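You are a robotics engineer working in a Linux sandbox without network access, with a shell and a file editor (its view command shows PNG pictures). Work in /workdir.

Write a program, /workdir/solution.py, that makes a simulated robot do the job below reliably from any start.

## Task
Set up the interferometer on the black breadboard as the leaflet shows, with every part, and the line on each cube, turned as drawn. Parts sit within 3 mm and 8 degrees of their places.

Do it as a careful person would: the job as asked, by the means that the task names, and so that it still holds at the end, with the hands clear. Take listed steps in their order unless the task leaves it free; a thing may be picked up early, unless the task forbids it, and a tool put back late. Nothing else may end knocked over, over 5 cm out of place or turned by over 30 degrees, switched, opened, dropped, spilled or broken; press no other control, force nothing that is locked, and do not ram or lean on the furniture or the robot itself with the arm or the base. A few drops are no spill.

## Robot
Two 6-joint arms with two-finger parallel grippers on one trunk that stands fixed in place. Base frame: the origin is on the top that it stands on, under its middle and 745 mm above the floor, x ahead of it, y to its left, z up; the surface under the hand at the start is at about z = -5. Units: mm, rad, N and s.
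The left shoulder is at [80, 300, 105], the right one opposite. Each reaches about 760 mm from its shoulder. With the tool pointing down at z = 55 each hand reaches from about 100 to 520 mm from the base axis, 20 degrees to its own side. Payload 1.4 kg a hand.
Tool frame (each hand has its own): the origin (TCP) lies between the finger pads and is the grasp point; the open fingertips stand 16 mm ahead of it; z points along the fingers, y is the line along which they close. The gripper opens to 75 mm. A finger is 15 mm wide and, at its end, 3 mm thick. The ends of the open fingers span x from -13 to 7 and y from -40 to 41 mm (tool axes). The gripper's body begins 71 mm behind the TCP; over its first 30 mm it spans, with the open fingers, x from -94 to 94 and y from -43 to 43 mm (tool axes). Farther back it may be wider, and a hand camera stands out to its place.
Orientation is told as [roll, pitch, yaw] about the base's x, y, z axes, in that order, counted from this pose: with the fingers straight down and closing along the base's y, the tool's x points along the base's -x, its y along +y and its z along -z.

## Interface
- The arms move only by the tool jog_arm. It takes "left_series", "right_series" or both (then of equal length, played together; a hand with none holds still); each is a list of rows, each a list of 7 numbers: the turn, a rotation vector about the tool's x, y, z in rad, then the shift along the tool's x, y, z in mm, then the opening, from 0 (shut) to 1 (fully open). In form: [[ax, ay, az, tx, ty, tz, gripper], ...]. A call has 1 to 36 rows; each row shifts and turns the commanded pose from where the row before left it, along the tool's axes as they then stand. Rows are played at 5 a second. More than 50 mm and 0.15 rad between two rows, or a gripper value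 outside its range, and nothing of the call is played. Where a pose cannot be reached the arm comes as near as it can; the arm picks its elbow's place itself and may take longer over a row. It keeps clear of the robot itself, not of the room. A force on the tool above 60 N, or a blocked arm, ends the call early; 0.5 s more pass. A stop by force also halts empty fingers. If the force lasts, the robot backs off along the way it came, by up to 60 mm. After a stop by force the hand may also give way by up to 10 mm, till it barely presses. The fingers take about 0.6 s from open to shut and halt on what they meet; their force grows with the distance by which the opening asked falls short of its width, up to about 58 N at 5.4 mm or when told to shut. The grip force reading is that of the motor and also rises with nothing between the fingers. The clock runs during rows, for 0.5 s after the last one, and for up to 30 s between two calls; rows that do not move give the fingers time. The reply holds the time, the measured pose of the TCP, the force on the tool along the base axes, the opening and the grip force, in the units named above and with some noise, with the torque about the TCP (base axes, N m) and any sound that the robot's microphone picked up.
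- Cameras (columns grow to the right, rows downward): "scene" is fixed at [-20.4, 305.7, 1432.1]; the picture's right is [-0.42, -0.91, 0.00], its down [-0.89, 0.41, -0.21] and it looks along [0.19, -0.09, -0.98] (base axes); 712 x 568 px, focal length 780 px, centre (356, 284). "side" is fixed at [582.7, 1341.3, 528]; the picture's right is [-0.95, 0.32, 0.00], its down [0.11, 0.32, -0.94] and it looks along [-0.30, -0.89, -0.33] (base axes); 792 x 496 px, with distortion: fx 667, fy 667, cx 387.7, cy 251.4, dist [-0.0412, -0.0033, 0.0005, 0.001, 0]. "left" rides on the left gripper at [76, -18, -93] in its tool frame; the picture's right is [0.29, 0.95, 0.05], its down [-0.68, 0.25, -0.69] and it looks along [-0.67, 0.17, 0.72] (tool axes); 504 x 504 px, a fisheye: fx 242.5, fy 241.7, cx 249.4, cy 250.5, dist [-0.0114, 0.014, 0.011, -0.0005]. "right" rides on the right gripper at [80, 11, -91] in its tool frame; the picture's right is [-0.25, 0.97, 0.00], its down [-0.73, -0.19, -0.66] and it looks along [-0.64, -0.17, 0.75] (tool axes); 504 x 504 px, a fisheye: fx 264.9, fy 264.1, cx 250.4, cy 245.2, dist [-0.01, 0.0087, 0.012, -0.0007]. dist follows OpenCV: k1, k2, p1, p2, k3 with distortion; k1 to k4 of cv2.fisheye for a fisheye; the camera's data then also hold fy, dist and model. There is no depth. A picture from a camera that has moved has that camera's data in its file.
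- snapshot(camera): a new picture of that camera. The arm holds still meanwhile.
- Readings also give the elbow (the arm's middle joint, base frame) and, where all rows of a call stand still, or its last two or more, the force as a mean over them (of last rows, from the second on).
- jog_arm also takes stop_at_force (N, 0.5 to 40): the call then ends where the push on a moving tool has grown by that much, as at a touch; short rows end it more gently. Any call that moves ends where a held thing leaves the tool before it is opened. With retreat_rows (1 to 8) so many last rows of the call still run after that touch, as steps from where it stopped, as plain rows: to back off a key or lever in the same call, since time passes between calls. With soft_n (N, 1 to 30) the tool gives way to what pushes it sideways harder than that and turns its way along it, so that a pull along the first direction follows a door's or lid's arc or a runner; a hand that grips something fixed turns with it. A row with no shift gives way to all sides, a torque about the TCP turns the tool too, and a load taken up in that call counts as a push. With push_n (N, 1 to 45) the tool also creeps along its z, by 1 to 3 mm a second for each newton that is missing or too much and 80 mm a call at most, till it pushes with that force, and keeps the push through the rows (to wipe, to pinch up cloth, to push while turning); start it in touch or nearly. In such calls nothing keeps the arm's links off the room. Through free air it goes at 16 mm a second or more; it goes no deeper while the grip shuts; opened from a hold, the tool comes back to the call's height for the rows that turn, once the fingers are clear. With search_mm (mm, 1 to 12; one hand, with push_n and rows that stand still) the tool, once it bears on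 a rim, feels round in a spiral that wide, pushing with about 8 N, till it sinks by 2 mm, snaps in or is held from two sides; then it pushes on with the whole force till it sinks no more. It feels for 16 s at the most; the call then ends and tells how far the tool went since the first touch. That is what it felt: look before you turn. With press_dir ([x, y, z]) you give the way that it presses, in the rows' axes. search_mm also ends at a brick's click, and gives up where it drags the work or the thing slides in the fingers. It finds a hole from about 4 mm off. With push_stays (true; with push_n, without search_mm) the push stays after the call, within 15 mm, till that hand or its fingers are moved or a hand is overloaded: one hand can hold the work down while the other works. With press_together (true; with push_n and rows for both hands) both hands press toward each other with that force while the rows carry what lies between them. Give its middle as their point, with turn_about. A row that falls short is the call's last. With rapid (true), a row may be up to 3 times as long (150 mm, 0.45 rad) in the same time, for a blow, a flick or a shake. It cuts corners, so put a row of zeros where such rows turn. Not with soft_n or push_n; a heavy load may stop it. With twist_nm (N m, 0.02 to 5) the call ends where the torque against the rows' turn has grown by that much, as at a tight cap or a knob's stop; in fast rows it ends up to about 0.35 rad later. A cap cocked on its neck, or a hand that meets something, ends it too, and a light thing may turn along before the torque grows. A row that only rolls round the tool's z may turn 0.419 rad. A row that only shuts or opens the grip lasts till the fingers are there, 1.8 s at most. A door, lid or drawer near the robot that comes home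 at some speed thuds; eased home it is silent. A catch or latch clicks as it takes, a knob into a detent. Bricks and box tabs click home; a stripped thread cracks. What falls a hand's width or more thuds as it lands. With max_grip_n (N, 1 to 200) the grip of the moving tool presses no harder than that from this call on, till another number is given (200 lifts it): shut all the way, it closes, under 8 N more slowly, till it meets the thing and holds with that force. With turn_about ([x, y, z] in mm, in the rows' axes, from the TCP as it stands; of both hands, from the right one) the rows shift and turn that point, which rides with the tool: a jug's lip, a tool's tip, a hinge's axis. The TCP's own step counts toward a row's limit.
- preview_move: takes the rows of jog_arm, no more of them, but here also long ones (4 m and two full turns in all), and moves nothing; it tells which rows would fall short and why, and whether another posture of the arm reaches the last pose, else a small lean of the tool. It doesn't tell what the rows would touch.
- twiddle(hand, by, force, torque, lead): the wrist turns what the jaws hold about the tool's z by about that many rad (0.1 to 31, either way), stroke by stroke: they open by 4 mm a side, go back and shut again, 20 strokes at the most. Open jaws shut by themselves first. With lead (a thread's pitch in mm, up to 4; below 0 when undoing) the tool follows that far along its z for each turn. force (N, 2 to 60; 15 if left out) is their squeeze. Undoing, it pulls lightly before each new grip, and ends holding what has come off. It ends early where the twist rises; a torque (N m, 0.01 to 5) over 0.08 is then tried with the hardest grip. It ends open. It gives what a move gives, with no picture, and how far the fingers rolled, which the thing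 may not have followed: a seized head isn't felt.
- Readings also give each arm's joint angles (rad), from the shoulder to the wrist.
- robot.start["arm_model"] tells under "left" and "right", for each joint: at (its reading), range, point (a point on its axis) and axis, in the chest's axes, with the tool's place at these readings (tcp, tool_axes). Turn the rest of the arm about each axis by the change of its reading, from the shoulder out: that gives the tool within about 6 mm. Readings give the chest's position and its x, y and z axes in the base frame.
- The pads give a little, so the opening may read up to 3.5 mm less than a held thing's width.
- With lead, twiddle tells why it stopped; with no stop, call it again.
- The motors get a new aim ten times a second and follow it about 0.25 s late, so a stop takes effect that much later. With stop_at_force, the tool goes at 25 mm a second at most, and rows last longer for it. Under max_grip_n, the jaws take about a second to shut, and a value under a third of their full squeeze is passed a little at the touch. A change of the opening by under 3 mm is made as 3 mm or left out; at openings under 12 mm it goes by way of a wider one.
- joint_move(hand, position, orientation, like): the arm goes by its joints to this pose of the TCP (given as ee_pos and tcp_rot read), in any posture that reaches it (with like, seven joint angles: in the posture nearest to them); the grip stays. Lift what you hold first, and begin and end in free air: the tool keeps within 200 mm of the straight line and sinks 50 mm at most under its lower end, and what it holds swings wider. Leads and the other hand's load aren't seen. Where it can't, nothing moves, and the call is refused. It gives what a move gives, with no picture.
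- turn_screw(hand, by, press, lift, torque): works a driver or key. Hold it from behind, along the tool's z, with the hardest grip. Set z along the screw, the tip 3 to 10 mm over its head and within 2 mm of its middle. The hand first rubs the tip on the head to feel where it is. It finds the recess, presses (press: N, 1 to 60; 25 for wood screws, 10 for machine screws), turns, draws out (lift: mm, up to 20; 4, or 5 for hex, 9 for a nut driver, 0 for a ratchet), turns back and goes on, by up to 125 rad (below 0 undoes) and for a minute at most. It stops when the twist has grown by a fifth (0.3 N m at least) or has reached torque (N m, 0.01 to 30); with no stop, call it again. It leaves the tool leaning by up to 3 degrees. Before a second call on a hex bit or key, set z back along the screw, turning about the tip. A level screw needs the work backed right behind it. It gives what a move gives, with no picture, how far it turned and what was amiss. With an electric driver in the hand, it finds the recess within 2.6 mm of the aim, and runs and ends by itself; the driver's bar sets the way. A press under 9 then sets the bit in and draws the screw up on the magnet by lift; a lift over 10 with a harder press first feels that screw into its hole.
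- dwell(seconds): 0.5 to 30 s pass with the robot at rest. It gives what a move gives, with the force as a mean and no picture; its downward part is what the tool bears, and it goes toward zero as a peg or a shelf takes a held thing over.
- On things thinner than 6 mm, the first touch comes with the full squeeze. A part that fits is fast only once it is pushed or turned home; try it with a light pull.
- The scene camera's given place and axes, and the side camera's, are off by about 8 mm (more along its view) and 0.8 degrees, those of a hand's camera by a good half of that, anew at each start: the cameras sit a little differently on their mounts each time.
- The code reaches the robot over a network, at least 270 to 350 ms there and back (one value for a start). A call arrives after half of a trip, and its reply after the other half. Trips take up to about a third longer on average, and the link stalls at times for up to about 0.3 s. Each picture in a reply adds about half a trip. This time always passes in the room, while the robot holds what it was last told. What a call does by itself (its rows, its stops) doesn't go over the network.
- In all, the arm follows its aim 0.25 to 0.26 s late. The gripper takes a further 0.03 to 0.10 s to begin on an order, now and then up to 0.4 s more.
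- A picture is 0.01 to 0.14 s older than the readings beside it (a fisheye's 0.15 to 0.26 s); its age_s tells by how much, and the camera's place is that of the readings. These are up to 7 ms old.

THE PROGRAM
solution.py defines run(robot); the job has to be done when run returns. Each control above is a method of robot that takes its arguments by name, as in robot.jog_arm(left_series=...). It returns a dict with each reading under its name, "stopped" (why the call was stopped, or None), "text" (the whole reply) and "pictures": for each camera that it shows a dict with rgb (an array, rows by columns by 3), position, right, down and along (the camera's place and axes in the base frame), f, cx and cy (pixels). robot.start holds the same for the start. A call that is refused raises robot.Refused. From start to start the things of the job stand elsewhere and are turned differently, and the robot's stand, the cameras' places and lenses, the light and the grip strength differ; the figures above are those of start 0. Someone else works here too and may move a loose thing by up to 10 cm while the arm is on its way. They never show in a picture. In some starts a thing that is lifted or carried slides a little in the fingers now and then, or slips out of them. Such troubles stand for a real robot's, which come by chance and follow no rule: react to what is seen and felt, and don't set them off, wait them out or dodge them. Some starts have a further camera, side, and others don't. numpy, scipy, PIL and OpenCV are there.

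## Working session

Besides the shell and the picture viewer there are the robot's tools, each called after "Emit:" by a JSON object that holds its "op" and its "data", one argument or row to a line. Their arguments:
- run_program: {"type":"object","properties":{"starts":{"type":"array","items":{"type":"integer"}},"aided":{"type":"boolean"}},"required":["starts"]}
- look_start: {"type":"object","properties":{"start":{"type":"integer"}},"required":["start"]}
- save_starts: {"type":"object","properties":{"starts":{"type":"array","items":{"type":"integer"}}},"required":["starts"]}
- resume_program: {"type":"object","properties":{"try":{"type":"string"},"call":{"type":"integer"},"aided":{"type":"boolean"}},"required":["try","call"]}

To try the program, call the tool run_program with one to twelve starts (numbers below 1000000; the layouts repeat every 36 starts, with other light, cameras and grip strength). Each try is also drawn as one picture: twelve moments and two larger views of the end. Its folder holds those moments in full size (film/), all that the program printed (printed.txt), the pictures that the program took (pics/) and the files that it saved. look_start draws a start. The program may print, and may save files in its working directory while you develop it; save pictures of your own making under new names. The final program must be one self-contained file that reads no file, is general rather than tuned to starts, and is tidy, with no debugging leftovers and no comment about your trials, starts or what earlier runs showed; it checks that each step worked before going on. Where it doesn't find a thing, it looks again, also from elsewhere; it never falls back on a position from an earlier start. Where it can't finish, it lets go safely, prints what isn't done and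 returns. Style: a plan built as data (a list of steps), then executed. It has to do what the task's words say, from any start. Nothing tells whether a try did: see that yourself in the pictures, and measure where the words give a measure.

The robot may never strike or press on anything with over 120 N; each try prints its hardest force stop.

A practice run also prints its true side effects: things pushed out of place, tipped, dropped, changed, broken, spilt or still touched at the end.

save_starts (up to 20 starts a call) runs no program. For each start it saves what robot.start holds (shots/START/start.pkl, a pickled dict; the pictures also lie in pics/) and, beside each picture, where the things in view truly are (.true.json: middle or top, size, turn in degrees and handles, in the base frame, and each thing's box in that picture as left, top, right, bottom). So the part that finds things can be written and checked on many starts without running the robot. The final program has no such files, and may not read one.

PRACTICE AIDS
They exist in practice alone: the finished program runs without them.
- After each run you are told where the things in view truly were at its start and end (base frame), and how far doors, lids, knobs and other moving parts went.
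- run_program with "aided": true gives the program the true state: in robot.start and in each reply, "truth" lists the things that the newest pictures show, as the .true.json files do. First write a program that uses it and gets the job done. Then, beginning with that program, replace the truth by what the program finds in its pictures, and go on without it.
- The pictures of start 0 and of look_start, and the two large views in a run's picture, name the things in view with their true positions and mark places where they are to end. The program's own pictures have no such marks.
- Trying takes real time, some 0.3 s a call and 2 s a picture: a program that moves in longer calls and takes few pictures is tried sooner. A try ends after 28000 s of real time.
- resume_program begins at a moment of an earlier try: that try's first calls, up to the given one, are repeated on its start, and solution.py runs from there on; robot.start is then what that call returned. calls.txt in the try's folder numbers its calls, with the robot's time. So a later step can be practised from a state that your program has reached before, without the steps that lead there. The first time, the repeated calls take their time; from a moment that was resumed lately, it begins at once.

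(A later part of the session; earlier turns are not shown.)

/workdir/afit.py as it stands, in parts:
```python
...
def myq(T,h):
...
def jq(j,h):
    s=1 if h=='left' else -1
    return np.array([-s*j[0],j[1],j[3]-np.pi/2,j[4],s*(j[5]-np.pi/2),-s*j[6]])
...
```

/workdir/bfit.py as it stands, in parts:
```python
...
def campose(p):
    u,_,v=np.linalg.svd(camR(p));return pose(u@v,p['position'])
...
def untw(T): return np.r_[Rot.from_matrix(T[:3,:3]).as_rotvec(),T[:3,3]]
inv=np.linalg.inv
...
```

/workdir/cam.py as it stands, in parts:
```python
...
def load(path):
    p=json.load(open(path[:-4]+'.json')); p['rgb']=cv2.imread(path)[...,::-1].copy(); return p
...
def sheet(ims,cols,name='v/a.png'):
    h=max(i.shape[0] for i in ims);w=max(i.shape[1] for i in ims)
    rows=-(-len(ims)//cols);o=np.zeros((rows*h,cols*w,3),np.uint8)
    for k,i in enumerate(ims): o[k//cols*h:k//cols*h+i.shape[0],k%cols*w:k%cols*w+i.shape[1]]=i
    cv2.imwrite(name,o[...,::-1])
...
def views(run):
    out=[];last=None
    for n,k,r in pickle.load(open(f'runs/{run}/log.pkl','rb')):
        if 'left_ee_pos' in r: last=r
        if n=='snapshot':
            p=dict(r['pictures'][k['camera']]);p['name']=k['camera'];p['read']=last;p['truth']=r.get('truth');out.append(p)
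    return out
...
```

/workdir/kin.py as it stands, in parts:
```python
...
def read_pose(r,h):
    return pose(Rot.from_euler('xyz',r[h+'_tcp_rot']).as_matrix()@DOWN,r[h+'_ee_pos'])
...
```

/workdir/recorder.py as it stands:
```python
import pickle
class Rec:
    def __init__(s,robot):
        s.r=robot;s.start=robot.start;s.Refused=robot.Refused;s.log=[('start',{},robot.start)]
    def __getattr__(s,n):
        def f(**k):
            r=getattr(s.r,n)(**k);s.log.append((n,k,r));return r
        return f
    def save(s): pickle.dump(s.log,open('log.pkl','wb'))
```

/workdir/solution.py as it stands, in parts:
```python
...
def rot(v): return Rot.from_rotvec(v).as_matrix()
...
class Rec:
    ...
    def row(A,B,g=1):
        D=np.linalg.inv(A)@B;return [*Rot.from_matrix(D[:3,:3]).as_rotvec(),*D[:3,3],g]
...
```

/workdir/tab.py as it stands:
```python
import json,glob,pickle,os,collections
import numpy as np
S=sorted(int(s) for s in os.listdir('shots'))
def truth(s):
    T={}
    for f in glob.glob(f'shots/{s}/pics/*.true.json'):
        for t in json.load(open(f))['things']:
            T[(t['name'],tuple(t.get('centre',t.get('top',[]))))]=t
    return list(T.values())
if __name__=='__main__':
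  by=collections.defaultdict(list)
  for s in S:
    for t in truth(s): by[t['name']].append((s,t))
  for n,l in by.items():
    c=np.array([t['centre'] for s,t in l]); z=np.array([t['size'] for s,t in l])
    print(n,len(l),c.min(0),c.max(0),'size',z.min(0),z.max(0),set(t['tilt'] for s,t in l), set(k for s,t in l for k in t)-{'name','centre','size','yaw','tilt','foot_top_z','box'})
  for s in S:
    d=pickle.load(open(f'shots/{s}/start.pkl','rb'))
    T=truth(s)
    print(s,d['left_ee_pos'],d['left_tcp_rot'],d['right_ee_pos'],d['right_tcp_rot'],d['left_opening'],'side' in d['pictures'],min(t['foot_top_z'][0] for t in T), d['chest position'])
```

View /workdir/v/a.png

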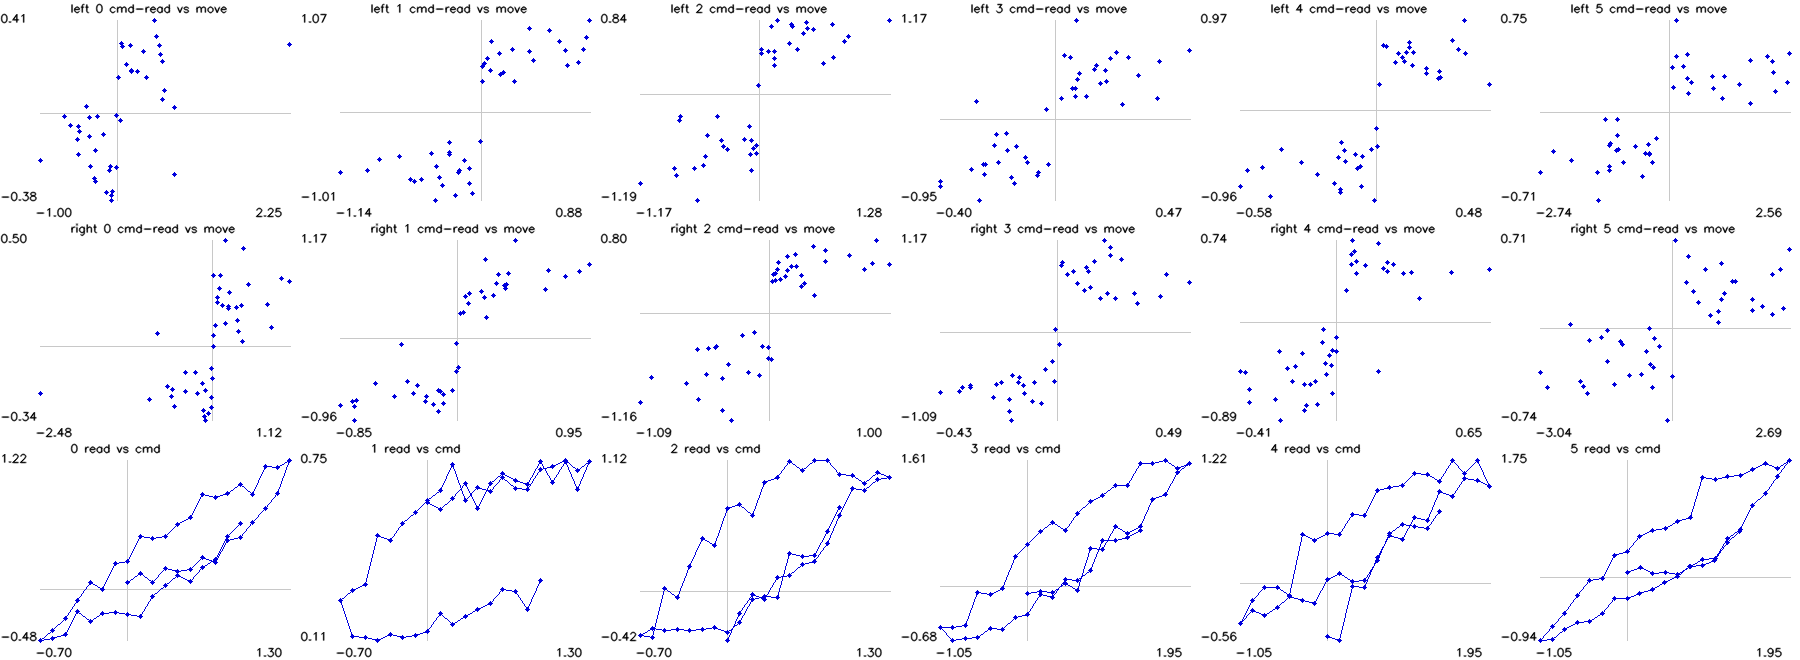

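View /workdir/v/b.png

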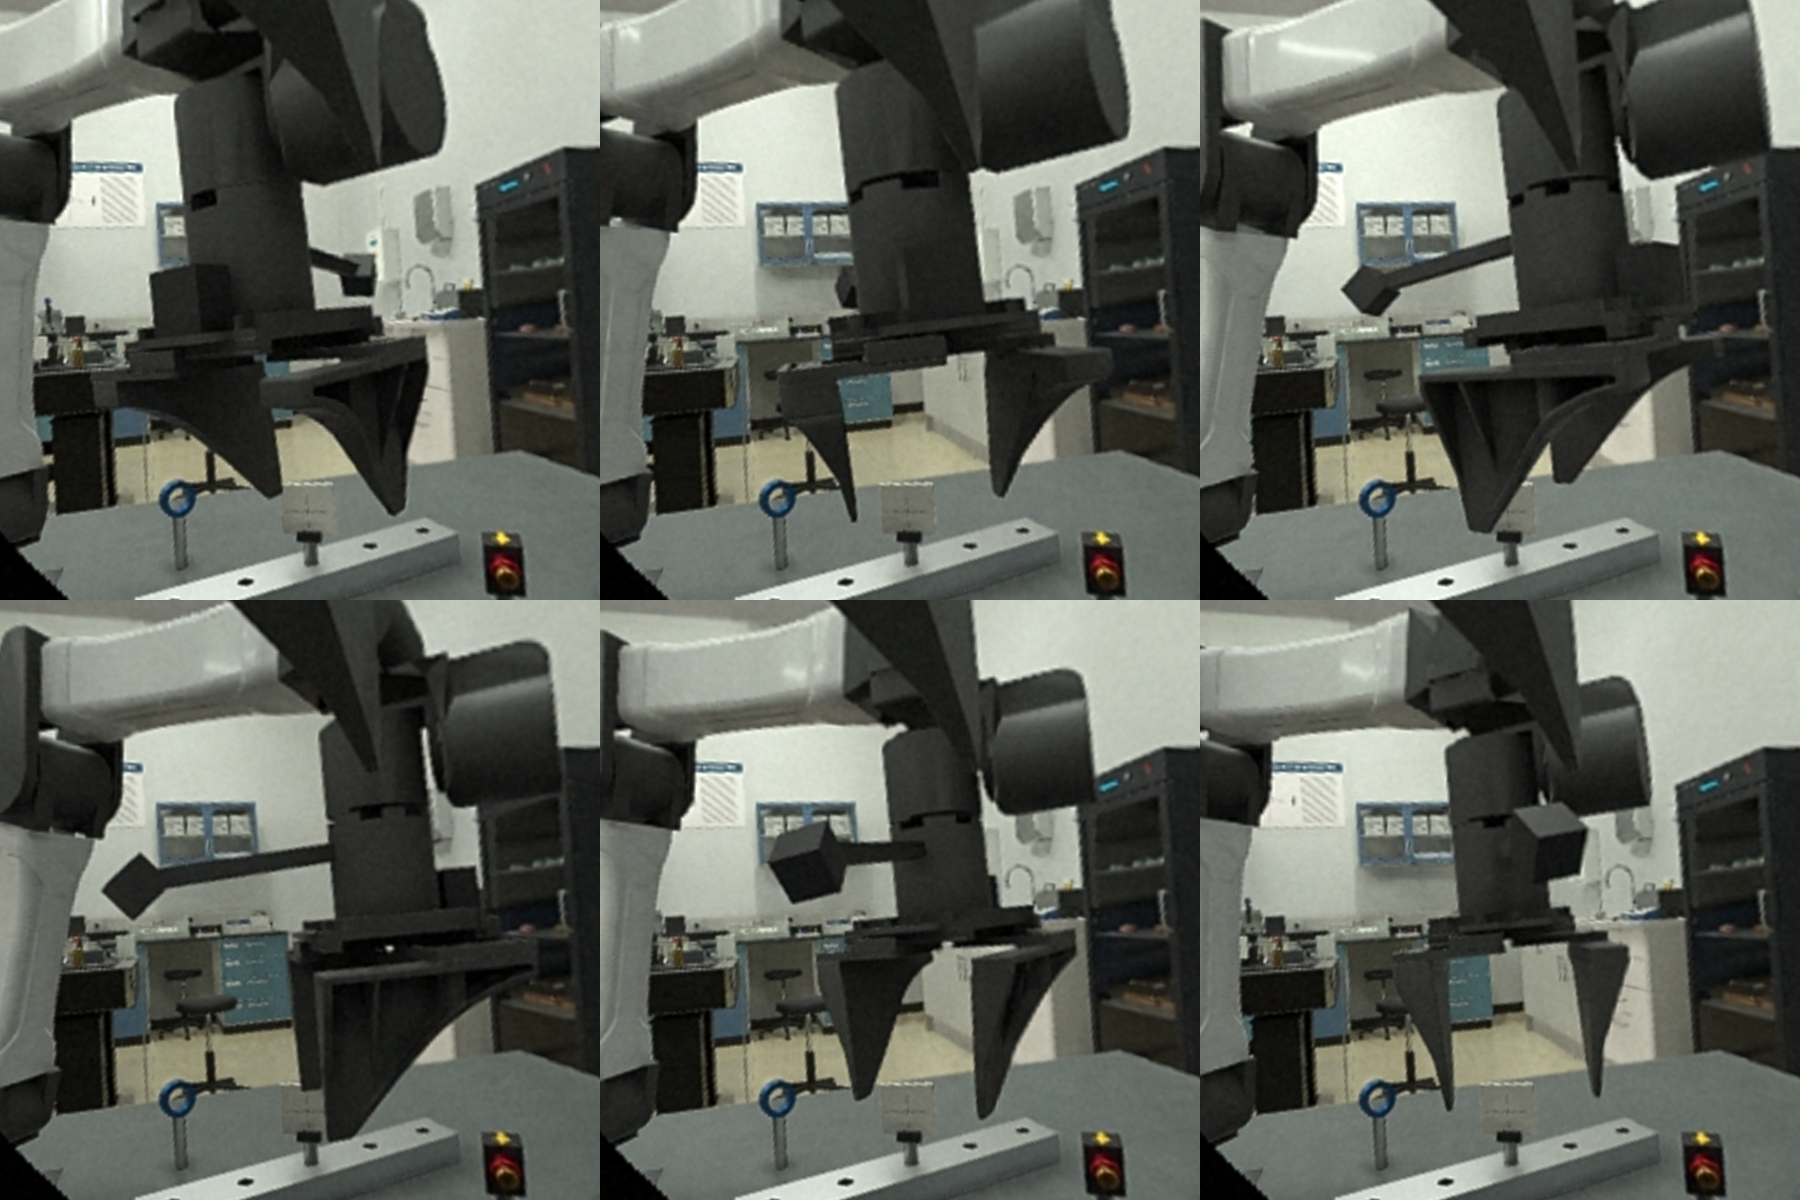

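```bash
cd /workdir
mkdir -p src; cat > src/a_geometry.py <<'E'
"""Set up the two path interferometer on the breadboard, as its leaflet shows.

The arms and cameras are calibrated on the breadboard's grid of holes. The parts are found
by fitting their shapes to the pictures. Then each step of PLAN carries one part to its seat.
Units: mm, rad, N. Poses are 4 x 4 matrices in the base frame unless said otherwise.
"""
import itertools
from collections import namedtuple

import cv2
import numpy as np
from numpy.linalg import inv, norm
from scipy import ndimage
from scipy.optimize import least_squares
from scipy.spatial.transform import Rotation

# ---------------------------------------------------------------- geometry

DEG = np.pi / 180
EX, EY, EZ = np.eye(3)


def pose(turn=(0, 0, 0), at=(0, 0, 0)):
    """Pose, or array of poses, from rotation vectors and positions."""
    turn, at = np.broadcast_arrays(np.asarray(turn, float), np.asarray(at, float))
    T = np.zeros(turn.shape[:-1] + (4, 4))
    R = Rotation.from_rotvec(turn.reshape(-1, 3).copy()).as_matrix()
    T[..., :3, :3] = R.reshape(turn.shape[:-1] + (3, 3))
    T[..., :3, 3] = at
    T[..., 3, 3] = 1
    return T


def spin(axis, angle):
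    return pose(np.multiply.outer(angle, axis))


def shift(x=0, y=0, z=0):
    return pose(at=np.stack(np.broadcast_arrays(x, y, z), -1))


def upright(at, yaw):
    return pose(np.multiply.outer(yaw, EZ), at)


def turn_of(T):
    R = T[..., :3, :3]
    return Rotation.from_matrix(R.reshape(-1, 3, 3)).as_rotvec().reshape(R.shape[:-1])


def yaw_of(T):
    return np.arctan2(T[..., 1, 0], T[..., 0, 0])


def lean_of(T):
    return np.arccos(np.clip(T[..., 2, 2], -1, 1))


def apply(T, points):
    """Points (n x 3, or a single one) moved by one pose or by each of an array of poses."""
    points = np.asarray(points, float)
    if points.ndim == 1:
        return T[..., :3, :3] @ points + T[..., :3, 3]
    return points @ np.swapaxes(T[..., :3, :3], -1, -2) + T[..., None, :3, 3]


def about(point, T):
    """The motion T, made about a point instead of the origin."""
    return pose(at=point) @ T @ pose(at=-np.asarray(point, float))


def unit(v):
    return v / (norm(v, axis=-1, keepdims=True) + 1e-12)


def wrap(angle, period=2 * np.pi):
    return (angle + period / 2) % period - period / 2


def grid(*ranges):
    """All combinations of the given values, one to a row."""
    return np.stack(np.meshgrid(*ranges, indexing="ij"), -1).reshape(-1, len(ranges)).astype(float)


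E
cat > src/c_kinematics.py <<'E'
# ---------------------------------------------------------------- kinematics

# The arm with all angles zero: upper arm upright, forearm and tool straight ahead.
SHOULDER, UPPER_ARM, FOREARM, WRIST = 20, 264, (245, 60), 74
WRIST_TO_TCP = np.array([44, 0, 166.2])
JOINT_AXES = np.array([EZ, EY, EY, EY, EZ, EX])
JOINT_POINTS = np.cumsum([[0, 0, 0], [SHOULDER, 0, 0], [0, 0, UPPER_ARM],
                          [FOREARM[0], 0, FOREARM[1]], [WRIST, 0, 0], [0, 0, 0]], axis=0)
TOOL_AT_ZERO = pose(EY * np.pi / 2, JOINT_POINTS[-1]) @ pose(at=WRIST_TO_TCP)
JOINT_LOW = np.array([-2.58, -1.535, -1.535, -1.535, -1.535, -2.059])
JOINT_HIGH = np.array([2.58, 2.059, 1.483, 1.535, 1.535, 2.059])
POINT_DOWN = spin(EY, np.pi)

# How far each joint trails its command, going up and going down, and its gear play.
DRAG_UP = np.array([0.30, 0.62, 0.35, 0.55, 0.55, 0.42]) * DEG
DRAG_DOWN = np.array([-0.23, -0.62, -0.70, -0.55, -0.55, -0.38]) * DEG
PLAY = np.array([0.14, 0.04, 0.02, 0.03, 0.09, 0.04]) * DEG


def forward(q):
    """Tool pose in the frame of the arm's own foot."""
    T = np.eye(4)
    for i, (axis, point) in enumerate(zip(JOINT_AXES, JOINT_POINTS)):
        step = spin(axis, q[..., i])
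        step[..., :3, 3] = point - step[..., :3, :3] @ point
        T = T @ step
    return T @ TOOL_AT_ZERO


def backward(T):
    """Joint angles for tool poses in the frame of the arm's foot; NaN beyond its reach."""
    wrist = apply(T, -WRIST_TO_TCP)
    swing = np.arctan2(wrist[..., 1], wrist[..., 0])
    R = spin(EZ, -swing) @ T
    yaw = np.arcsin(np.clip(R[..., 1, 2], -1, 1))
    pitch = np.arctan2(-R[..., 2, 2], R[..., 0, 2])
    out = norm(wrist[..., :2], axis=-1) - SHOULDER - WRIST * np.cos(pitch)
    up = wrist[..., 2] + WRIST * np.sin(pitch)
    a, b, c = UPPER_ARM, np.hypot(*FOREARM), np.hypot(out, up)
    with np.errstate(invalid="ignore"):
        shoulder = np.arctan2(out, up) - np.arccos((a * a + c * c - b * b) / (2 * a * c))
        elbow = np.arcsin((a * a + b * b - c * c) / (2 * a * b)) + np.arctan2(*FOREARM[::-1])
    R = spin(EZ, -yaw) @ spin(EY, -pitch) @ R
    roll = np.arctan2(R[..., 2, 1], R[..., 1, 1])
    return np.stack([swing, shoulder, elbow, pitch - shoulder - elbow, yaw, roll], -1)


def joint_room(q):
    """Angle left to the nearest joint limit or to a stretched elbow; negative if out of reach."""
    room = np.minimum(np.minimum(q - JOINT_LOW, JOINT_HIGH - q).min(-1), (q[..., 2] + 1.12) / 2)
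    return np.nan_to_num(room, nan=-1.0)


class ArmModel:
    """Where tool and hand camera truly are for given motor angles."""

    # Spread of each error: foot tilt, foot shift, joint zeros, wrist sag, camera turn and shift.
    SPREAD = np.r_[[1.2 * DEG] * 2, [0.7] * 3, np.array([1.5, 0.7, 0.7, 2, 2, 3]) * DEG,
                   [0.2 * DEG] * 2, [0.35 * DEG] * 3, [3.5] * 3]
    SAG = np.array([0.32, 0.42]) * DEG

    def __init__(self, foot, mount):
        self.foot = np.asarray(foot, float)
        self.given_mount = mount
        self.set_errors(np.zeros(len(self.SPREAD)))

    def set_errors(self, errors):
        self.errors = errors
        self.base = pose([*errors[:2], 0], self.foot + errors[2:5])
        self.mount = self.given_mount @ pose(errors[13:16], errors[16:19])

    def bend(self, q):
        """Link angles less motor angles: zero errors, and the wrist sagging under the hand."""
        pitch, yaw = q[..., 1:4].sum(-1), q[..., 4]
        sag = self.SAG + self.errors[11:13]
        bend = np.zeros(q.shape) + self.errors[5:11]
        bend[..., 3] += sag[0] * np.cos(pitch)
        bend[..., 4] -= sag[1] * np.sin(pitch) * np.sin(yaw)
        return bend

    def tool(self, q):
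        return self.base @ forward(q + self.bend(q))

    def angles(self, T):
        q = backward(inv(self.base) @ T)
        return q - self.bend(q)


E
cat > src/d_camera.py <<'E'
# ---------------------------------------------------------------- pictures

def camera_pose(picture):
    axes = np.array([picture[key] for key in ("right", "down", "along")]).T
    return pose(Rotation.from_matrix(axes).as_rotvec(), picture["position"])


def sample(image, pixels, mode=cv2.INTER_LINEAR):
    """Image values at an array of pixel positions; zero outside."""
    flat = pixels.reshape(-1, 2)
    width = min(max(len(flat), 1), 4096)
    padded = np.zeros((max(1, -(-len(flat) // width)) * width, 2), np.float32)
    padded[:len(flat)] = flat
    values = cv2.remap(image, padded.reshape(-1, width, 2), None, mode)
    values = values.reshape(len(padded), -1)[:len(flat)]
    return values.reshape(pixels.shape[:-1] + image.shape[2:])


class Lens:
    """Maps points in a camera's own frame to pixels."""

    def __init__(self, picture):
        self.fisheye = picture.get("model") == "fisheye"
        self.focal = np.array([picture["f"], picture.get("fy", picture["f"])], np.float32)
        self.centre = np.array([picture["cx"], picture["cy"]], np.float32)
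        self.dist = [float(k) for k in picture.get("dist", np.zeros(5))]
        self.shape = picture["rgb"].shape[:2]

    def project(self, points):
        x, y, z = np.moveaxis(points, -1, 0)
        k = self.dist
        if self.fisheye:
            r = np.sqrt(x * x + y * y) + 1e-9
            t = np.arctan2(r, z)
            t2 = t * t
            gain = t * (1 + t2 * (k[0] + t2 * (k[1] + t2 * (k[2] + t2 * k[3])))) / r
        else:
            z = np.maximum(z, 1e-3)
            r2 = np.minimum((x * x + y * y) / (z * z), 1)
            gain = (1 + r2 * (k[0] + r2 * (k[1] + r2 * k[4]))) / z
        gain = np.where(z > 1, gain, 1e3)
        return np.stack([x * gain, y * gain], -1) * self.focal + self.centre


class View:
    """A picture, with the pose of its camera."""

    def __init__(self, picture, T):
        self.rgb = np.ascontiguousarray(picture["rgb"], np.uint8)
        self.lens = Lens(picture)
        self.T = T

    def project(self, points):
        return self.lens.project((points - self.T[:3, 3]) @ self.T[:3, :3])


E
cat > src/e_board.py <<'E'
# ---------------------------------------------------------------- breadboard

# In the board's frame: x to the right and y upward in the leaflet's plan, z = 0 on its top.
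PITCH, LAST_HOLE, BOARD_HALF, BOARD_THICK = 25, (7, 3), (187.5, 100), 12.7
BEAM_LINES = [((-150, -75), (100, -75)), ((-25, -75), (-25, 12.5)),
              ((-25, 12.5), (162.5, 12.5)), ((100, -75), (100, 75))]
BEAM = np.vstack([np.linspace(a, b, int(norm(np.subtract(a, b)) / 3)) for a, b in BEAM_LINES])

BoardSighting = namedtuple("BoardSighting", "camera holes pixels")


def on_plane(xy):
    return np.concatenate([xy, np.zeros(xy.shape[:-1] + (1,))], -1)


def warp(H, points):
    return cv2.perspectiveTransform(np.float64(points)[None], H)[0]


def redness(image):
    """How much redder than its surroundings each pixel is."""
    image = np.float32(image)
    red = (image[..., 0] - image[..., 1]) / (image[..., 0] + image[..., 1] + 20)
    return cv2.GaussianBlur(red, (0, 0), 1.2) - cv2.blur(red, (25, 25))


class BoardImage:
    """A picture redrawn onto the board's plane, with the rings of the holes found in it."""

    STEP = 0.7
    CORNER = np.array([-260.0, -170.0])
    POINTS = on_plane(np.stack(np.meshgrid(np.arange(-260, 260, STEP),
                                           np.arange(-170, 170, STEP)), -1)).astype(np.float32)

    def __init__(self, view, camera):
        self.lens, self.to_camera = view.lens, inv(camera).astype(np.float32)
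        self.rgb = sample(view.rgb, self.pixels(self.POINTS), cv2.INTER_CUBIC)
        r = np.hypot(*np.mgrid[-10:11, -10:11]) * self.STEP
        ring = np.float32(np.exp(-(r - 3.1) ** 2 / 1.6) - 0.6 * np.exp(-r ** 2 / 4.5))
        fit = np.pad(cv2.matchTemplate(np.float32(self.rgb[..., 1]), ring, cv2.TM_CCOEFF_NORMED), 10)
        i, j = np.nonzero((fit == cv2.dilate(fit, np.ones((15, 15)))) & (fit > 0.5) & (fit < 0.999))
        self.strength = fit[i, j]
        self.rings = self.CORNER + self.STEP * np.c_[
            j + peak_offset(fit[i, j - 1], fit[i, j], fit[i, j + 1]),
            i + peak_offset(fit[i - 1, j], fit[i, j], fit[i + 1, j])]

    def pixels(self, points):
        return self.lens.project(points @ self.to_camera[:3, :3].T + self.to_camera[:3, 3])


def peak_offset(before, peak, after):
    return 0.5 * (before - after) / (before - 2 * peak + after - 1e-9)


def grow_lattice(rings, strength):
    """Number the rings that form a square lattice: (mask of those rings, map to numbers)."""
    z = rings[:, 0] + 1j * rings[:, 1]
    apart = z[None] - z[:, None]
    next_to = np.abs(np.abs(apart) - PITCH) < 5.5
    best = np.zeros(len(rings), bool), None
    for seed in np.argsort(-next_to.sum(1).clip(0, 4) - strength)[:6]:
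        steps = apart[seed][next_to[seed]]
        if not len(steps):
            continue
        cells = apart[seed] / (np.median(np.abs(steps)) * np.exp(0.25j * np.angle(np.sum(steps ** 4))))
        cells, H = np.c_[cells.real, cells.imag], None
        for reach in (1.6, 2.5, 4, 6, 9, 20):
            ok = (norm(cells - cells.round(), axis=1) < 0.15) & (norm(cells, axis=1) < reach)
            if ok.sum() < 4:
                break
            H = cv2.findHomography(rings[ok], cells[ok].round())[0] if ok.sum() >= 12 else None
            if H is None:
                affine = np.linalg.lstsq(np.c_[rings[ok], np.ones(ok.sum())], cells[ok].round(), None)
                H = np.vstack([affine[0].T, EZ])
            cells = warp(H, rings)
        if H is not None and ok.sum() > best[0].sum() and abs(np.linalg.det(H)) > 1e-5:
            best = ok, H
    return best


def sight_board(view, camera):
    """Find the board's holes from a rough camera pose (board frame, at nominal size)."""
    image = BoardImage(view, camera)
    ok, H = grow_lattice(image.rings, image.strength)
    if ok.sum() < 14:
        return None
    rings, red = image.rings[ok], redness(image.rgb)
    cells = warp(H, rings).round()
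    offsets = grid(range(-3, 4), range(-3, 4)) + np.median(rings / PITCH - cells, 0).round()
    votes = np.array([
        np.sum(sample(red, (warp(inv(H), BEAM / PITCH - o) - image.CORNER) / image.STEP) > 0.04)
        - 3 * np.any(np.abs(cells + o) > LAST_HOLE, 1).sum() for o in offsets])
    if np.sort(votes)[-2] > votes.max() - 6:
        return None
    holes = on_plane((cells + offsets[votes.argmax()]) * PITCH)
    return sight_board_closely(view, resect(view.lens, camera, holes, image.pixels(on_plane(rings))))


def sight_board_closely(view, camera, within=2.0):
    """The same, from a camera pose that is already good to a few mm."""
    image = BoardImage(view, camera)
    cells = (image.rings / PITCH).round()
    ok = (norm(image.rings - cells * PITCH, axis=1) < within) & np.all(np.abs(cells) <= LAST_HOLE, 1)
    if ok.sum() < 10:
        return None
    holes, pixels = on_plane(cells[ok] * PITCH), image.pixels(on_plane(image.rings[ok]))
    camera = resect(view.lens, camera, holes, pixels)
    ok = norm(view.lens.project(apply(inv(camera), holes)) - pixels, axis=1) < 0.7
    return BoardSighting(camera, holes[ok], pixels[ok]) if ok.sum() >= max(10, len(ok) / 2) else None


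def resect(lens, camera, points, pixels):
    def error(x):
        return (lens.project(apply(inv(camera @ pose(x[:3], x[3:])), points)) - pixels).ravel()

    x = least_squares(error, np.zeros(6), loss="soft_l1", f_scale=0.3, x_scale=[0.01] * 3 + [2] * 3).x
    return camera @ pose(x[:3], x[3:])


def find_board(view):
    """Rough poses of the board in an overhead view, from its red beam lines; best first."""
    step, corner, height = 2.0, np.array([-50.0, -800.0]), 8.0
    xy = np.stack(np.meshgrid(np.arange(400), np.arange(850)), -1) * step + corner
    image = sample(view.rgb, view.project(on_plane(xy) + EZ * height))
    lines = cv2.GaussianBlur(np.clip(redness(image), -0.02, 0.06), (0, 0), 1.5)
    found = []
    for yaw, size in grid(np.arange(0, 360, 3) * DEG, (0.93, 0.98, 1.03, 1.08)):
        template = np.zeros((191, 191), np.float32)
        u, v = (apply(spin(EZ, yaw), on_plane(BEAM))[:, :2] * size / step + 95).round().astype(int).T
        template[v, u] = 1
        _, top, _, place = cv2.minMaxLoc(cv2.matchTemplate(lines, template, cv2.TM_CCORR))
        found.append((top, upright([*(corner + step * np.add(place, 95)), height], yaw), size))
    return [entry[1:] for entry in sorted(found, key=lambda entry: -entry[0])[:6]]


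def rescaled(T, factor):
    T = T.copy()
    T[..., :3, 3] *= factor
    return T


E
cat > build.sh <<'E'
#!/bin/bash
# lib.py = all modules; solution.py = lib + optional dev tail
cd /workdir; cat src/*.py > lib.py
if [ -n "$1" ]; then cat lib.py recorder.py "$@" > solution.py; else cp lib.py solution.py; fi
E
chmod +x build.sh; ./build.sh; cat > t2.py <<'E'
from lib import *
import tab,pickle,time
out={}
for s in tab.S:
    d=pickle.load(open(f'shots/{s}/start.pkl','rb'));p=d['pictures']['scene'];v=View(p,camera_pose(p));t=time.time()
    T=tab.truth(s);k=np.mean([t['size'][2]/{'fringe screen':94.4,'diode laser':85.4,'steering mirror':88.3}[t['name']] for t in T if t['name'] in ('fringe screen','diode laser','steering mirror')])
    z=np.median([t['foot_top_z'][0] for t in T])
    for i,(B,sz) in enumerate(find_board(v)):
        f=sight_board(v,rescaled(inv(B)@v.T,1/sz))
        if f: break
    if f: B=v.T@inv(rescaled(f.camera,k))
    print(s,i,f and len(f.holes),B[:3,3].round(),round(yaw_of(B)/DEG),sz,round(k,3),z,round(time.time()-t,1))
    out[s]=(B,k,z,f)
pickle.dump(out,open('boards.pkl','wb'))
E
python3 t2.py
```

```text
0 0 52 [336. 203.  10.] -94 0.93 0.951 -5.0 1.6
2 0 72 [279. -21.  -2.] -89 0.93 0.932 -9.0 1.4
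3 0 69 [ 292. -175.   29.] -88 1.03 1.052 -4.0 1.4
4 0 73 [326. 187.  -9.] -92 0.98 1.007 -7.0 1.3
5 0 75 [319. -24.  10.] -91 0.93 0.92 -1.0 1.5
6 0 72 [329. 193.  25.] -95 0.98 0.948 -6.0 1.4
7 0 76 [289. 259.  32.] -91 0.98 0.962 -3.0 1.6
8 0 77 [304.  32.  18.] -89 0.98 0.974 -6.0 1.6
9 0 78 [289.  41.  13.] -86 0.93 0.937 -9.0 1.4
10 0 78 [299.  97.  10.] -95 1.03 1.052 -8.0 1.7
11 0 76 [256. -66.  21.] -97 0.98 0.974 -5.0 1.5
12 1 54 [ 284. -189.   12.] -86 1.03 1.052 -3.0 1.5
13 0 73 [269. 218.  10.] -91 0.93 0.92 -6.0 1.5
14 0 51 [250. 474.  18.] -89 0.98 1.041 -5.0 1.5
15 0 76 [287. -26.   3.] -93 0.98 0.971 -9.0 1.6
16 0 75 [263. -86.   9.] -97 0.98 0.982 0.0 1.5
17 0 80 [318. 101.  26.] -92 0.98 0.985 -5.0 1.5
18 0 76 [250.  81.  10.] -84 1.03 1.03 -6.0 1.6
19 0 72 [353. 168.   9.] -94 0.98 0.996 -4.0 1.7
20 0 74 [325.   1.  18.] -88 0.98 0.985 -1.0 1.6
21 0 58 [275. 168.  18.] -86 0.93 0.94 -1.0 1.5
22 0 76 [318. 153.  13.] -88 0.93 0.929 -7.0 1.7
23 0 41 [265. 188.  25.] -88 1.08 1.064 0.0 1.4
24 0 83 [328. -21.  11.] -92 1.08 1.066 -6.0 1.4
25 0 75 [341. -89.   8.] -83 0.98 1.007 -4.0 1.5
26 0 61 [323. 135.  20.] -95 1.03 1.044 -7.0 1.6
27 0 67 [286. 521.  11.] -91 0.93 0.948 -7.0 1.6
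28 0 75 [299. -12.  25.] -90 1.03 1.007 -1.0 1.5
29 0 77 [334. -84.  14.] -88 0.93 0.94 -8.0 1.6
30 0 68 [ 341. -142.   32.] -85 0.93 0.926 -8.0 1.6
31 0 54 [347. 180.   8.] -96 0.93 0.951 -4.0 1.5
32 0 73 [361. 156.  26.] -96 0.98 0.951 -8.0 1.5
33 0 78 [ 311. -157.   37.] -86 1.08 1.066 0.0 1.5
34 0 51 [333. 160.  16.] -95 1.03 1.007 -9.0 1.4
35 0 78 [308. -21.  25.] -90 1.03 1.044 -1.0 1.5
36 0 39 [319. 164.  12.] -94 0.93 0.951 -5.0 1.6
38 0 74 [290. -53.  16.] -89 0.93 0.932 -9.0 1.5
39 0 54 [ 277. -152.   13.] -88 1.03 1.052 -4.0 1.5
```

```bash
cd /workdir; cat > t1.py <<'E'
from afit import *
L=pickle.load(open(f'runs/007_start20/log.pkl','rb'));h='left'
X=inv(read_pose(L[0][2],h))@campose(L[0][2]['pictures'][h])
np.set_printoptions(precision=3)
for p in views('007_start20'):
    if p['name']==h:
        r=p['read'];print(r[h+'_ee_pos'],r[h+'_tcp_rot'],r[h+'_joint angles'],p['position'],untw(inv(read_pose(r,h))@campose(p)@inv(X))*[57,57,57,1,1,1])
for n,k,r in L[2:20]: print(r[h+'_ee_pos'],r[h+'_tcp_rot'],r[h+'_joint angles'],(myq(read_pose(r,h),h)-jq(r[h+'_joint angles'],h))*57.3,r['right_ee_pos'],r['right_joint angles'])
D=np.array([(myq(read_pose(r,h),h)-jq(r[h+'_joint angles'],h))*57.3 for n,k,r in L[2:60]]);print(D.mean(0),D.std(0))
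E
python3 t1.py
```

```text
[348.6, 120.1, 149.9] [0.012, -0.309, -0.517] [0.564, 0.145, 0.0, 1.562, 1.126, 1.597, 0.045] [251.5 159.1 212.7] [-0.007 -0.017 -0.043  0.056  0.335  0.339]
[348.6, 120.1, 149.9] [0.012, -0.309, -0.517] [0.564, 0.145, 0.0, 1.562, 1.126, 1.597, 0.045] [251.5 159.1 212.7] [-0.007 -0.017 -0.045  0.057  0.34   0.338]
[348.6, 120.1, 149.9] [0.012, -0.309, -0.517] [0.564, 0.145, 0.0, 1.562, 1.126, 1.597, 0.045] [251.5 159.1 212.7] [-0.003 -0.018 -0.049  0.055  0.339  0.337]
[348.6, 120.1, 149.9] [0.012, -0.309, -0.517] [0.564, 0.145, 0.0, 1.562, 1.126, 1.597, 0.045] [251.5 159.1 212.7] [-0.003 -0.018 -0.049  0.055  0.339  0.337]
[348.6, 120.1, 149.9] [0.012, -0.309, -0.517] [0.564, 0.145, 0.0, 1.562, 1.126, 1.597, 0.045] [251.5 159.1 212.7] [-0.003 -0.018 -0.049  0.055  0.339  0.337]
[302.5, 93.1, 160.1] [0.007, 0.009, -2.389] [0.85, 0.175, 0.0, 1.497, 1.463, 1.58, -1.539] [350.3 156.5 252.4] [-0.128  0.003  0.022 -0.551  0.472  0.172]
[299.7, 90.1, 160.4] [0.016, -0.002, -1.583] [0.82, 0.298, 0.0, 1.339, 1.492, 1.581, -0.763] [286.3 170.  252. ] [-0.052 -0.054  0.039 -0.153  0.383 -0.181]
[299.5, 90.4, 160.8] [0.009, -0.008, -0.811] [0.735, 0.358, 0.0, 1.257, 1.517, 1.58, -0.079] [234.  138.8 251.6] [ 0.026 -0.224  0.071 -0.506 -0.209  0.014]
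[299.9, 90.1, 156.2] [0.014, 0.012, -0.012] [0.641, 0.344, 0.0, 1.297, 1.517, 1.574, 0.628] [221.3  76.4 248.7] [ 0.043 -0.066  0.047 -0.188 -0.237  0.053]
[299.9, 89.7, 158.1] [0.01, 0.0, 0.79] [0.585, 0.22, 0.0, 1.449, 1.484, 1.573, 1.375] [253.7  23.3 249.2] [-0.175 -0.004  0.019  0.07   0.508  0.602]
[301.3, 91.4, 158.6] [0.01, -0.007, 1.396] [0.588, 0.12, 0.0, 1.564, 1.47, 1.573, 1.984] [301.7   9.9 249.4] [ 0.014  0.039 -0.073  0.027 -0.316  0.441]
[351.3, 119.3, 147.6] [-0.005, -0.292, -0.501] [0.553, 0.171, 0.0, 1.541, 1.138, 1.581, 0.051] [-0.039 -0.033 -0.013  0.03  -0.002  0.031] [398.2, -294.1, 120.3] [0.01, 0.454, 0.0, 1.288, 1.421, 1.557, 0.007]
[350.7, 120.2, 146.6] [-0.005, -0.288, -0.501] [0.553, 0.171, 0.0, 1.545, 1.138, 1.581, 0.051] [ 0.044 -0.056 -0.011  0.05  -0.037  0.107] [398.2, -294.1, 120.3] [0.01, 0.454, 0.0, 1.288, 1.421, 1.557, 0.007]
[350.7, 121.3, 145.6] [0.004, -0.285, -0.501] [0.553, 0.171, 0.0, 1.548, 1.138, 1.588, 0.051] [-0.047 -0.017 -0.021  0.047  0.094  0.018] [398.2, -294.1, 120.3] [0.01, 0.454, 0.0, 1.288, 1.421, 1.557, 0.007]
[350.9, 122.1, 145.5] [0.004, -0.283, -0.499] [0.552, 0.171, 0.0, 1.548, 1.141, 1.588, 0.051] [ 0.031  0.035 -0.07  -0.013  0.082  0.036] [398.2, -294.1, 120.3] [0.01, 0.454, 0.0, 1.288, 1.421, 1.557, 0.007]
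[350.9, 122.9, 145.1] [0.009, -0.283, -0.499] [0.552, 0.171, 0.0, 1.548, 1.141, 1.595, 0.051] [ 0.006 -0.053  0.124 -0.104 -0.026  0.011] [398.2, -294.1, 120.3] [0.01, 0.454, 0.0, 1.288, 1.421, 1.557, 0.007]
[349.4, 124.8, 144.3] [0.014, -0.272, -0.501] [0.552, 0.171, 0.0, 1.552, 1.148, 1.599, 0.049] [ 0.024  0.037 -0.086  0.026 -0.036  0.015] [398.2, -294.0, 120.3] [0.01, 0.454, 0.0, 1.288, 1.421, 1.557, 0.007]
[349.5, 125.5, 143.7] [0.014, -0.27, -0.501] [0.55, 0.171, 0.0, 1.553, 1.147, 1.597, 0.047] [ 0.023  0.071 -0.057  0.074  0.042  0.008] [398.2, -294.1, 120.3] [0.01, 0.454, 0.0, 1.288, 1.421, 1.557, 0.007]
[348.5, 126.5, 143.6] [0.018, -0.265, -0.502] [0.55, 0.171, 0.0, 1.553, 1.152, 1.6, 0.045] [-0.027  0.046 -0.026  0.079  0.084 -0.103] [398.2, -294.1, 120.3] [0.01, 0.454, 0.0, 1.288, 1.421, 1.557, 0.007]
[349.0, 127.8, 143.0] [0.019, -0.264, -0.504] [0.548, 0.171, 0.0, 1.555, 1.152, 1.602, 0.042] [ 0.066  0.031  0.01  -0.006 -0.06   0.035] [398.2, -294.1, 120.3] [0.01, 0.454, 0.0, 1.288, 1.421, 1.557, 0.007]
[348.5, 129.4, 141.4] [0.025, -0.257, -0.506] [0.546, 0.173, 0.0, 1.56, 1.154, 1.606, 0.038] [-0.021  0.    -0.037 -0.034  0.002 -0.061] [398.2, -294.1, 120.3] [0.01, 0.454, 0.0, 1.288, 1.421, 1.557, 0.007]
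[346.9, 131.5, 140.6] [0.026, -0.248, -0.51] [0.545, 0.173, 0.0, 1.562, 1.161, 1.606, 0.033] [ 0.067 -0.076  0.086 -0.092 -0.052  0.011] [398.2, -294.0, 120.3] [0.01, 0.454, 0.0, 1.288, 1.421, 1.557, 0.007]
[347.5, 132.8, 140.3] [0.03, -0.246, -0.511] [0.541, 0.173, 0.0, 1.562, 1.161, 1.607, 0.03] [-0.031 -0.002  0.065 -0.029  0.07   0.021] [398.2, -294.1, 120.3] [0.01, 0.454, 0.0, 1.288, 1.421, 1.557, 0.007]
[346.6, 134.5, 140.3] [0.031, -0.241, -0.513] [0.539, 0.173, 0.0, 1.562, 1.168, 1.607, 0.024] [ 0.    -0.099  0.164 -0.153  0.057 -0.073] [398.2, -294.1, 120.3] [0.01, 0.454, 0.0, 1.288, 1.421, 1.557, 0.007]
[347.1, 136.3, 139.7] [0.031, -0.237, -0.512] [0.534, 0.173, 0.0, 1.566, 1.166, 1.607, 0.023] [ 0.026 -0.002 -0.056  0.075 -0.009  0.117] [398.2, -294.1, 120.3] [0.01, 0.454, 0.0, 1.288, 1.421, 1.557, 0.007]
[347.3, 136.5, 139.7] [0.035, -0.238, -0.511] [0.536, 0.173, 0.0, 1.566, 1.166, 1.611, 0.023] [ 0.074 -0.033 -0.012  0.014  0.022 -0.004] [398.2, -294.1, 120.3] [0.01, 0.454, 0.0, 1.288, 1.421, 1.557, 0.007]
[347.1, 136.3, 139.9] [0.033, -0.237, -0.512] [0.536, 0.173, 0.0, 1.566, 1.168, 1.611, 0.023] [ 0.084  0.005 -0.107  0.009 -0.11   0.062] [398.2, -294.1, 120.3] [0.01, 0.454, 0.0, 1.288, 1.421, 1.557, 0.007]
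[346.4, 135.3, 139.7] [0.035, -0.237, -0.515] [0.539, 0.173, 0.0, 1.566, 1.168, 1.611, 0.023] [-0.012 -0.018 -0.032 -0.036  0.027 -0.032] [398.2, -294.1, 120.3] [0.01, 0.454, 0.0, 1.288, 1.421, 1.557, 0.007]
[346.3, 135.2, 139.7] [0.031, -0.237, -0.512] [0.538, 0.173, 0.0, 1.566, 1.166, 1.609, 0.026] [ 0.023 -0.028 -0.026  0.079 -0.069  0.063] [398.2, -294.1, 120.3] [0.01, 0.454, 0.0, 1.288, 1.421, 1.557, 0.007]
[ 0.002  0.004 -0.016  0.003  0.01   0.002] [0.042 0.045 0.067 0.064 0.052 0.057]
```

```bash
cd /workdir; python3 - <<'E'
s=open('src/e_board.py').read()
s=s.replace('"camera holes pixels")','"camera holes spread")')
s=s.replace('''    return BoardSighting(camera, holes[ok], pixels[ok]) if ok.sum() >= max(10, len(ok) / 2) else None
''','''    if ok.sum() < max(10, len(ok) / 2):
        return None
    moved = view.lens.project(apply(inv(camera @ nudge(np.vstack([np.zeros(6), 1e-4 * np.eye(6)]))), holes[ok]))
    J = (moved[1:] - moved[0]).reshape(6, -1) / 1e-4 / RING_NOISE
    return BoardSighting(camera, ok.sum(), inv(J @ J.T + 1e-6 * np.eye(6)))
''')
s=s.replace("camera @ pose(x[:3], x[3:])","camera @ nudge(x)")
s=s.replace('''BoardSighting = namedtuple''','''RING_NOISE = 0.25

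# A camera's pose in the board's frame at nominal size, the holes it saw, and its covariance.
BoardSighting = namedtuple''')
s+='''def whiten(covariance):
    return inv(np.linalg.cholesky(covariance))


def calibrate(models, sightings, board, size):
    """Fit the arms' errors and the board's pose and size to (hand, angles, sighting) records."""
    hands = sorted({hand for hand, _, _ in sightings})
    spread, count = ArmModel.SPREAD, len(ArmModel.SPREAD)
    data = {hand: [np.array(column) for column in zip(*[
        (q, seen.camera, whiten(seen.spread + ARM_NOISE)) for h, q, seen in sightings if h == hand])]
        for hand in hands}

    def unpack(x):
        for i, hand in enumerate(hands):
            models[hand].set_errors(x[5 + i * count:5 + (i + 1) * count] * spread)
        return board @ upright(x[:3] * 30, x[3] * 3 * DEG), size + x[4] * 0.05

    def misfits(x):
        B, s = unpack(x)
        return np.vstack([
            np.einsum("nij,nj->ni", weight, nudge_of(
                inv(B @ rescaled(cameras, s)) @ models[hand].tool(q) @ models[hand].mount))
            for hand, (q, cameras, weight) in data.items()])

    start = np.concatenate([np.zeros(5)] + [models[hand].errors / spread for hand in hands])
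    for loss in ("linear", "cauchy"):
        start = least_squares(lambda x: np.r_[misfits(x).ravel(), x], start, loss=loss, f_scale=3).x
    misfit = np.sqrt(np.median(np.mean(misfits(start) ** 2, 1)))
    return *unpack(start), misfit


def fuse(prior, prior_spread, seen, seen_spread):
    """Best pose from two estimates of it; the prior alone if they disagree grossly."""
    gap = nudge_of(inv(prior) @ seen)
    gain = inv(prior_spread + seen_spread)
    return prior @ nudge(prior_spread @ gain @ gap) if gap @ gain @ gap < 300 else prior


'''
open('src/e_board.py','w').write(s)
s=open('src/a_geometry.py').read()
s=s.replace('''def yaw_of(T):''','''def nudge(x):
    return pose(x[..., :3], x[..., 3:])


def nudge_of(T):
    return np.concatenate([turn_of(T), T[..., :3, 3]], -1)


def yaw_of(T):''')
open('src/a_geometry.py','w').write(s)
s=open('src/c_kinematics.py').read()
s=s.replace('''0.09, 0.04]) * DEG
''','''0.09, 0.04]) * DEG
# Covariance of a calibrated hand camera's pose, and of the scene camera's given pose.
ARM_NOISE = np.diag([0.09 * DEG] * 3 + [0.35] * 3) ** 2
SCENE_NOISE = np.diag([0.6 * DEG] * 3 + [7, 7, 14]) ** 2
''')
open('src/c_kinematics.py','w').write(s)
E
./build.sh; cat > dev.py <<'E'
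from lib import *
import cam,tab,pickle,time
np.set_printoptions(precision=2,suppress=True,linewidth=190)
def rpose(r,h): return pose(Rotation.from_euler('xyz',r[h+'_tcp_rot']).as_rotvec(),r[h+'_ee_pos'])@POINT_DOWN
FOOT={'left':[60,300,105],'right':[60,-300,105]}
def mk(run):
    st=pickle.load(open(f'runs/{run}/log.pkl','rb'))[0][2]
    return {h:ArmModel(FOOT[h],inv(rpose(st,h))@camera_pose(st['pictures'][h])) for h in FOOT}
def picq(M,p): return backward(inv(pose(at=FOOT[p['name']]))@camera_pose(p)@inv(M[p['name']].given_mount))
E
cat > t3.py <<'E'
from dev import *
BD=pickle.load(open('boards.pkl','rb'))
for st,runs in ((20,('005_start20','006_start20')),(24,('005_start24',))):
    M=mk(runs[0]);B,s=BD[st][:2];B=upright(B[:3,3],yaw_of(B));Sg=[];V=[]
    for run in runs:
      for p in cam.views(run):
        v=View(p,camera_pose(p));f=sight_board(v,rescaled(inv(B)@v.T,1/s));V.append((p,f))
        if f and p['name']!='scene': Sg.append((p['name'],picq(M,p),f))
    t=time.time();B,s,m=calibrate(M,Sg,B,s);print(len(V),len(Sg),B[:3,3],s,m,time.time()-t)
    for h in M: print(M[h].errors/np.where(ArmModel.SPREAD<.2,DEG,1))
    out=[]
    for p,f in V:
        h=p['name'];T=camera_pose(p) if h=='scene' else M[h].tool(picq(M,p))@M[h].mount
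        if f: T=fuse(T,SCENE_NOISE if h=='scene' else ARM_NOISE,B@rescaled(f.camera,s),f.spread)
        out.append((p,T))
    pickle.dump((out,B,s,{h:M[h].errors for h in M},{h:M[h].mount for h in M}),open(f'w{st}.pkl','wb'))
    pickle.dump([(h,q,tuple(f)) for h,q,f in Sg],open(f'sg{st}.pkl','wb'))
E
python3 t3.py; cat > t4.py <<'E'
from dev import *
_,B,s,E,_=pickle.load(open('w20.pkl','rb'));M=mk('005_start20')
for h in M:M[h].set_errors(E[h])
V=cam.views('007_start20');ims=[]
def gridim(v,T,ax,val,lo,hi):
    a=np.arange(lo,hi,.33);z=np.arange(-170,30,.33);A,Z=np.meshgrid(a,z)
    P=np.stack([A,A*0+val,Z] if ax==0 else [A*0+val,A,Z],-1)
    im=(255*(sample(v.rgb,v.project(apply(T,P.reshape(-1,3)).reshape(P.shape)),cv2.INTER_CUBIC)/255)**.7).astype(np.uint8)
    for x in range(lo,hi,10):
        for y in range(-170,30,10): cv2.circle(im,(int((x-lo)/.33),int((y+170)/.33)),2 if x%50==0 and y%50==0 else 1,(255,0,0) if x==0 or y==0 else (0,255,0),-1)
    return im
R=V[5::2];L=V[6::2]
for i,ax,val,lo,hi in ((3,0,-40,-110,110),(5,1,5,-110,110),(2,0,-40,-110,110)):
    v=View(R[i],M['right'].tool(picq(M,R[i]))@M['right'].mount);ims.append(gridim(v,M['left'].tool(picq(M,L[i])),ax,val,lo,hi))
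v=View(V[4],M['left'].mount)
ims+=[gridim(v,np.eye(4),0,37.5,-110,110),gridim(v,np.eye(4),0,-37.5,-110,110),cv2.resize(V[2]['rgb'][150:400,120:400],None,fx=2.35,fy=2.35)]
cam.sheet(ims,3);print(M['left'].mount)
E
python3 t4.py
```

```text
176 145 [328.04 -10.16  13.63] 0.988369576242286 1.0736086737784034 0.4507012367248535
[ 0.35 -1.5  -0.06  0.91  0.36 -0.86  1.11 -0.5  -2.2  -1.4   3.5   0.11 -0.05 -0.07  0.34  0.53 -3.44  0.57  2.12]
[-0.19 -0.61  0.06 -0.9  -0.36 -1.68  0.16  0.18  0.59  0.87  3.13  0.15 -0.12  0.01  0.12  0.03  5.53  1.26 -0.01]
91 90 [319.58 -12.88  11.1 ] 1.0724584871259712 1.1551080175448767 0.35391855239868164
[ 0.3  -1.57 -0.03  0.77  0.45 -0.09  0.76  0.41 -0.8  -2.4   2.9   0.06  0.07  0.12 -0.31 -0.21 -0.13  6.44 -4.44]
[-0.49 -0.31  0.03 -0.77 -0.45 -1.39  0.04 -0.36  2.29  2.   -1.    0.1   0.03 -0.5   0.    0.04 -0.81 -1.32  2.74]
[[  0.14  -0.74  -0.66  77.3 ]
 [  0.99   0.08   0.12 -16.38]
 [ -0.04  -0.67   0.74 -90.61]
 [  0.     0.     0.     1.  ]]
```

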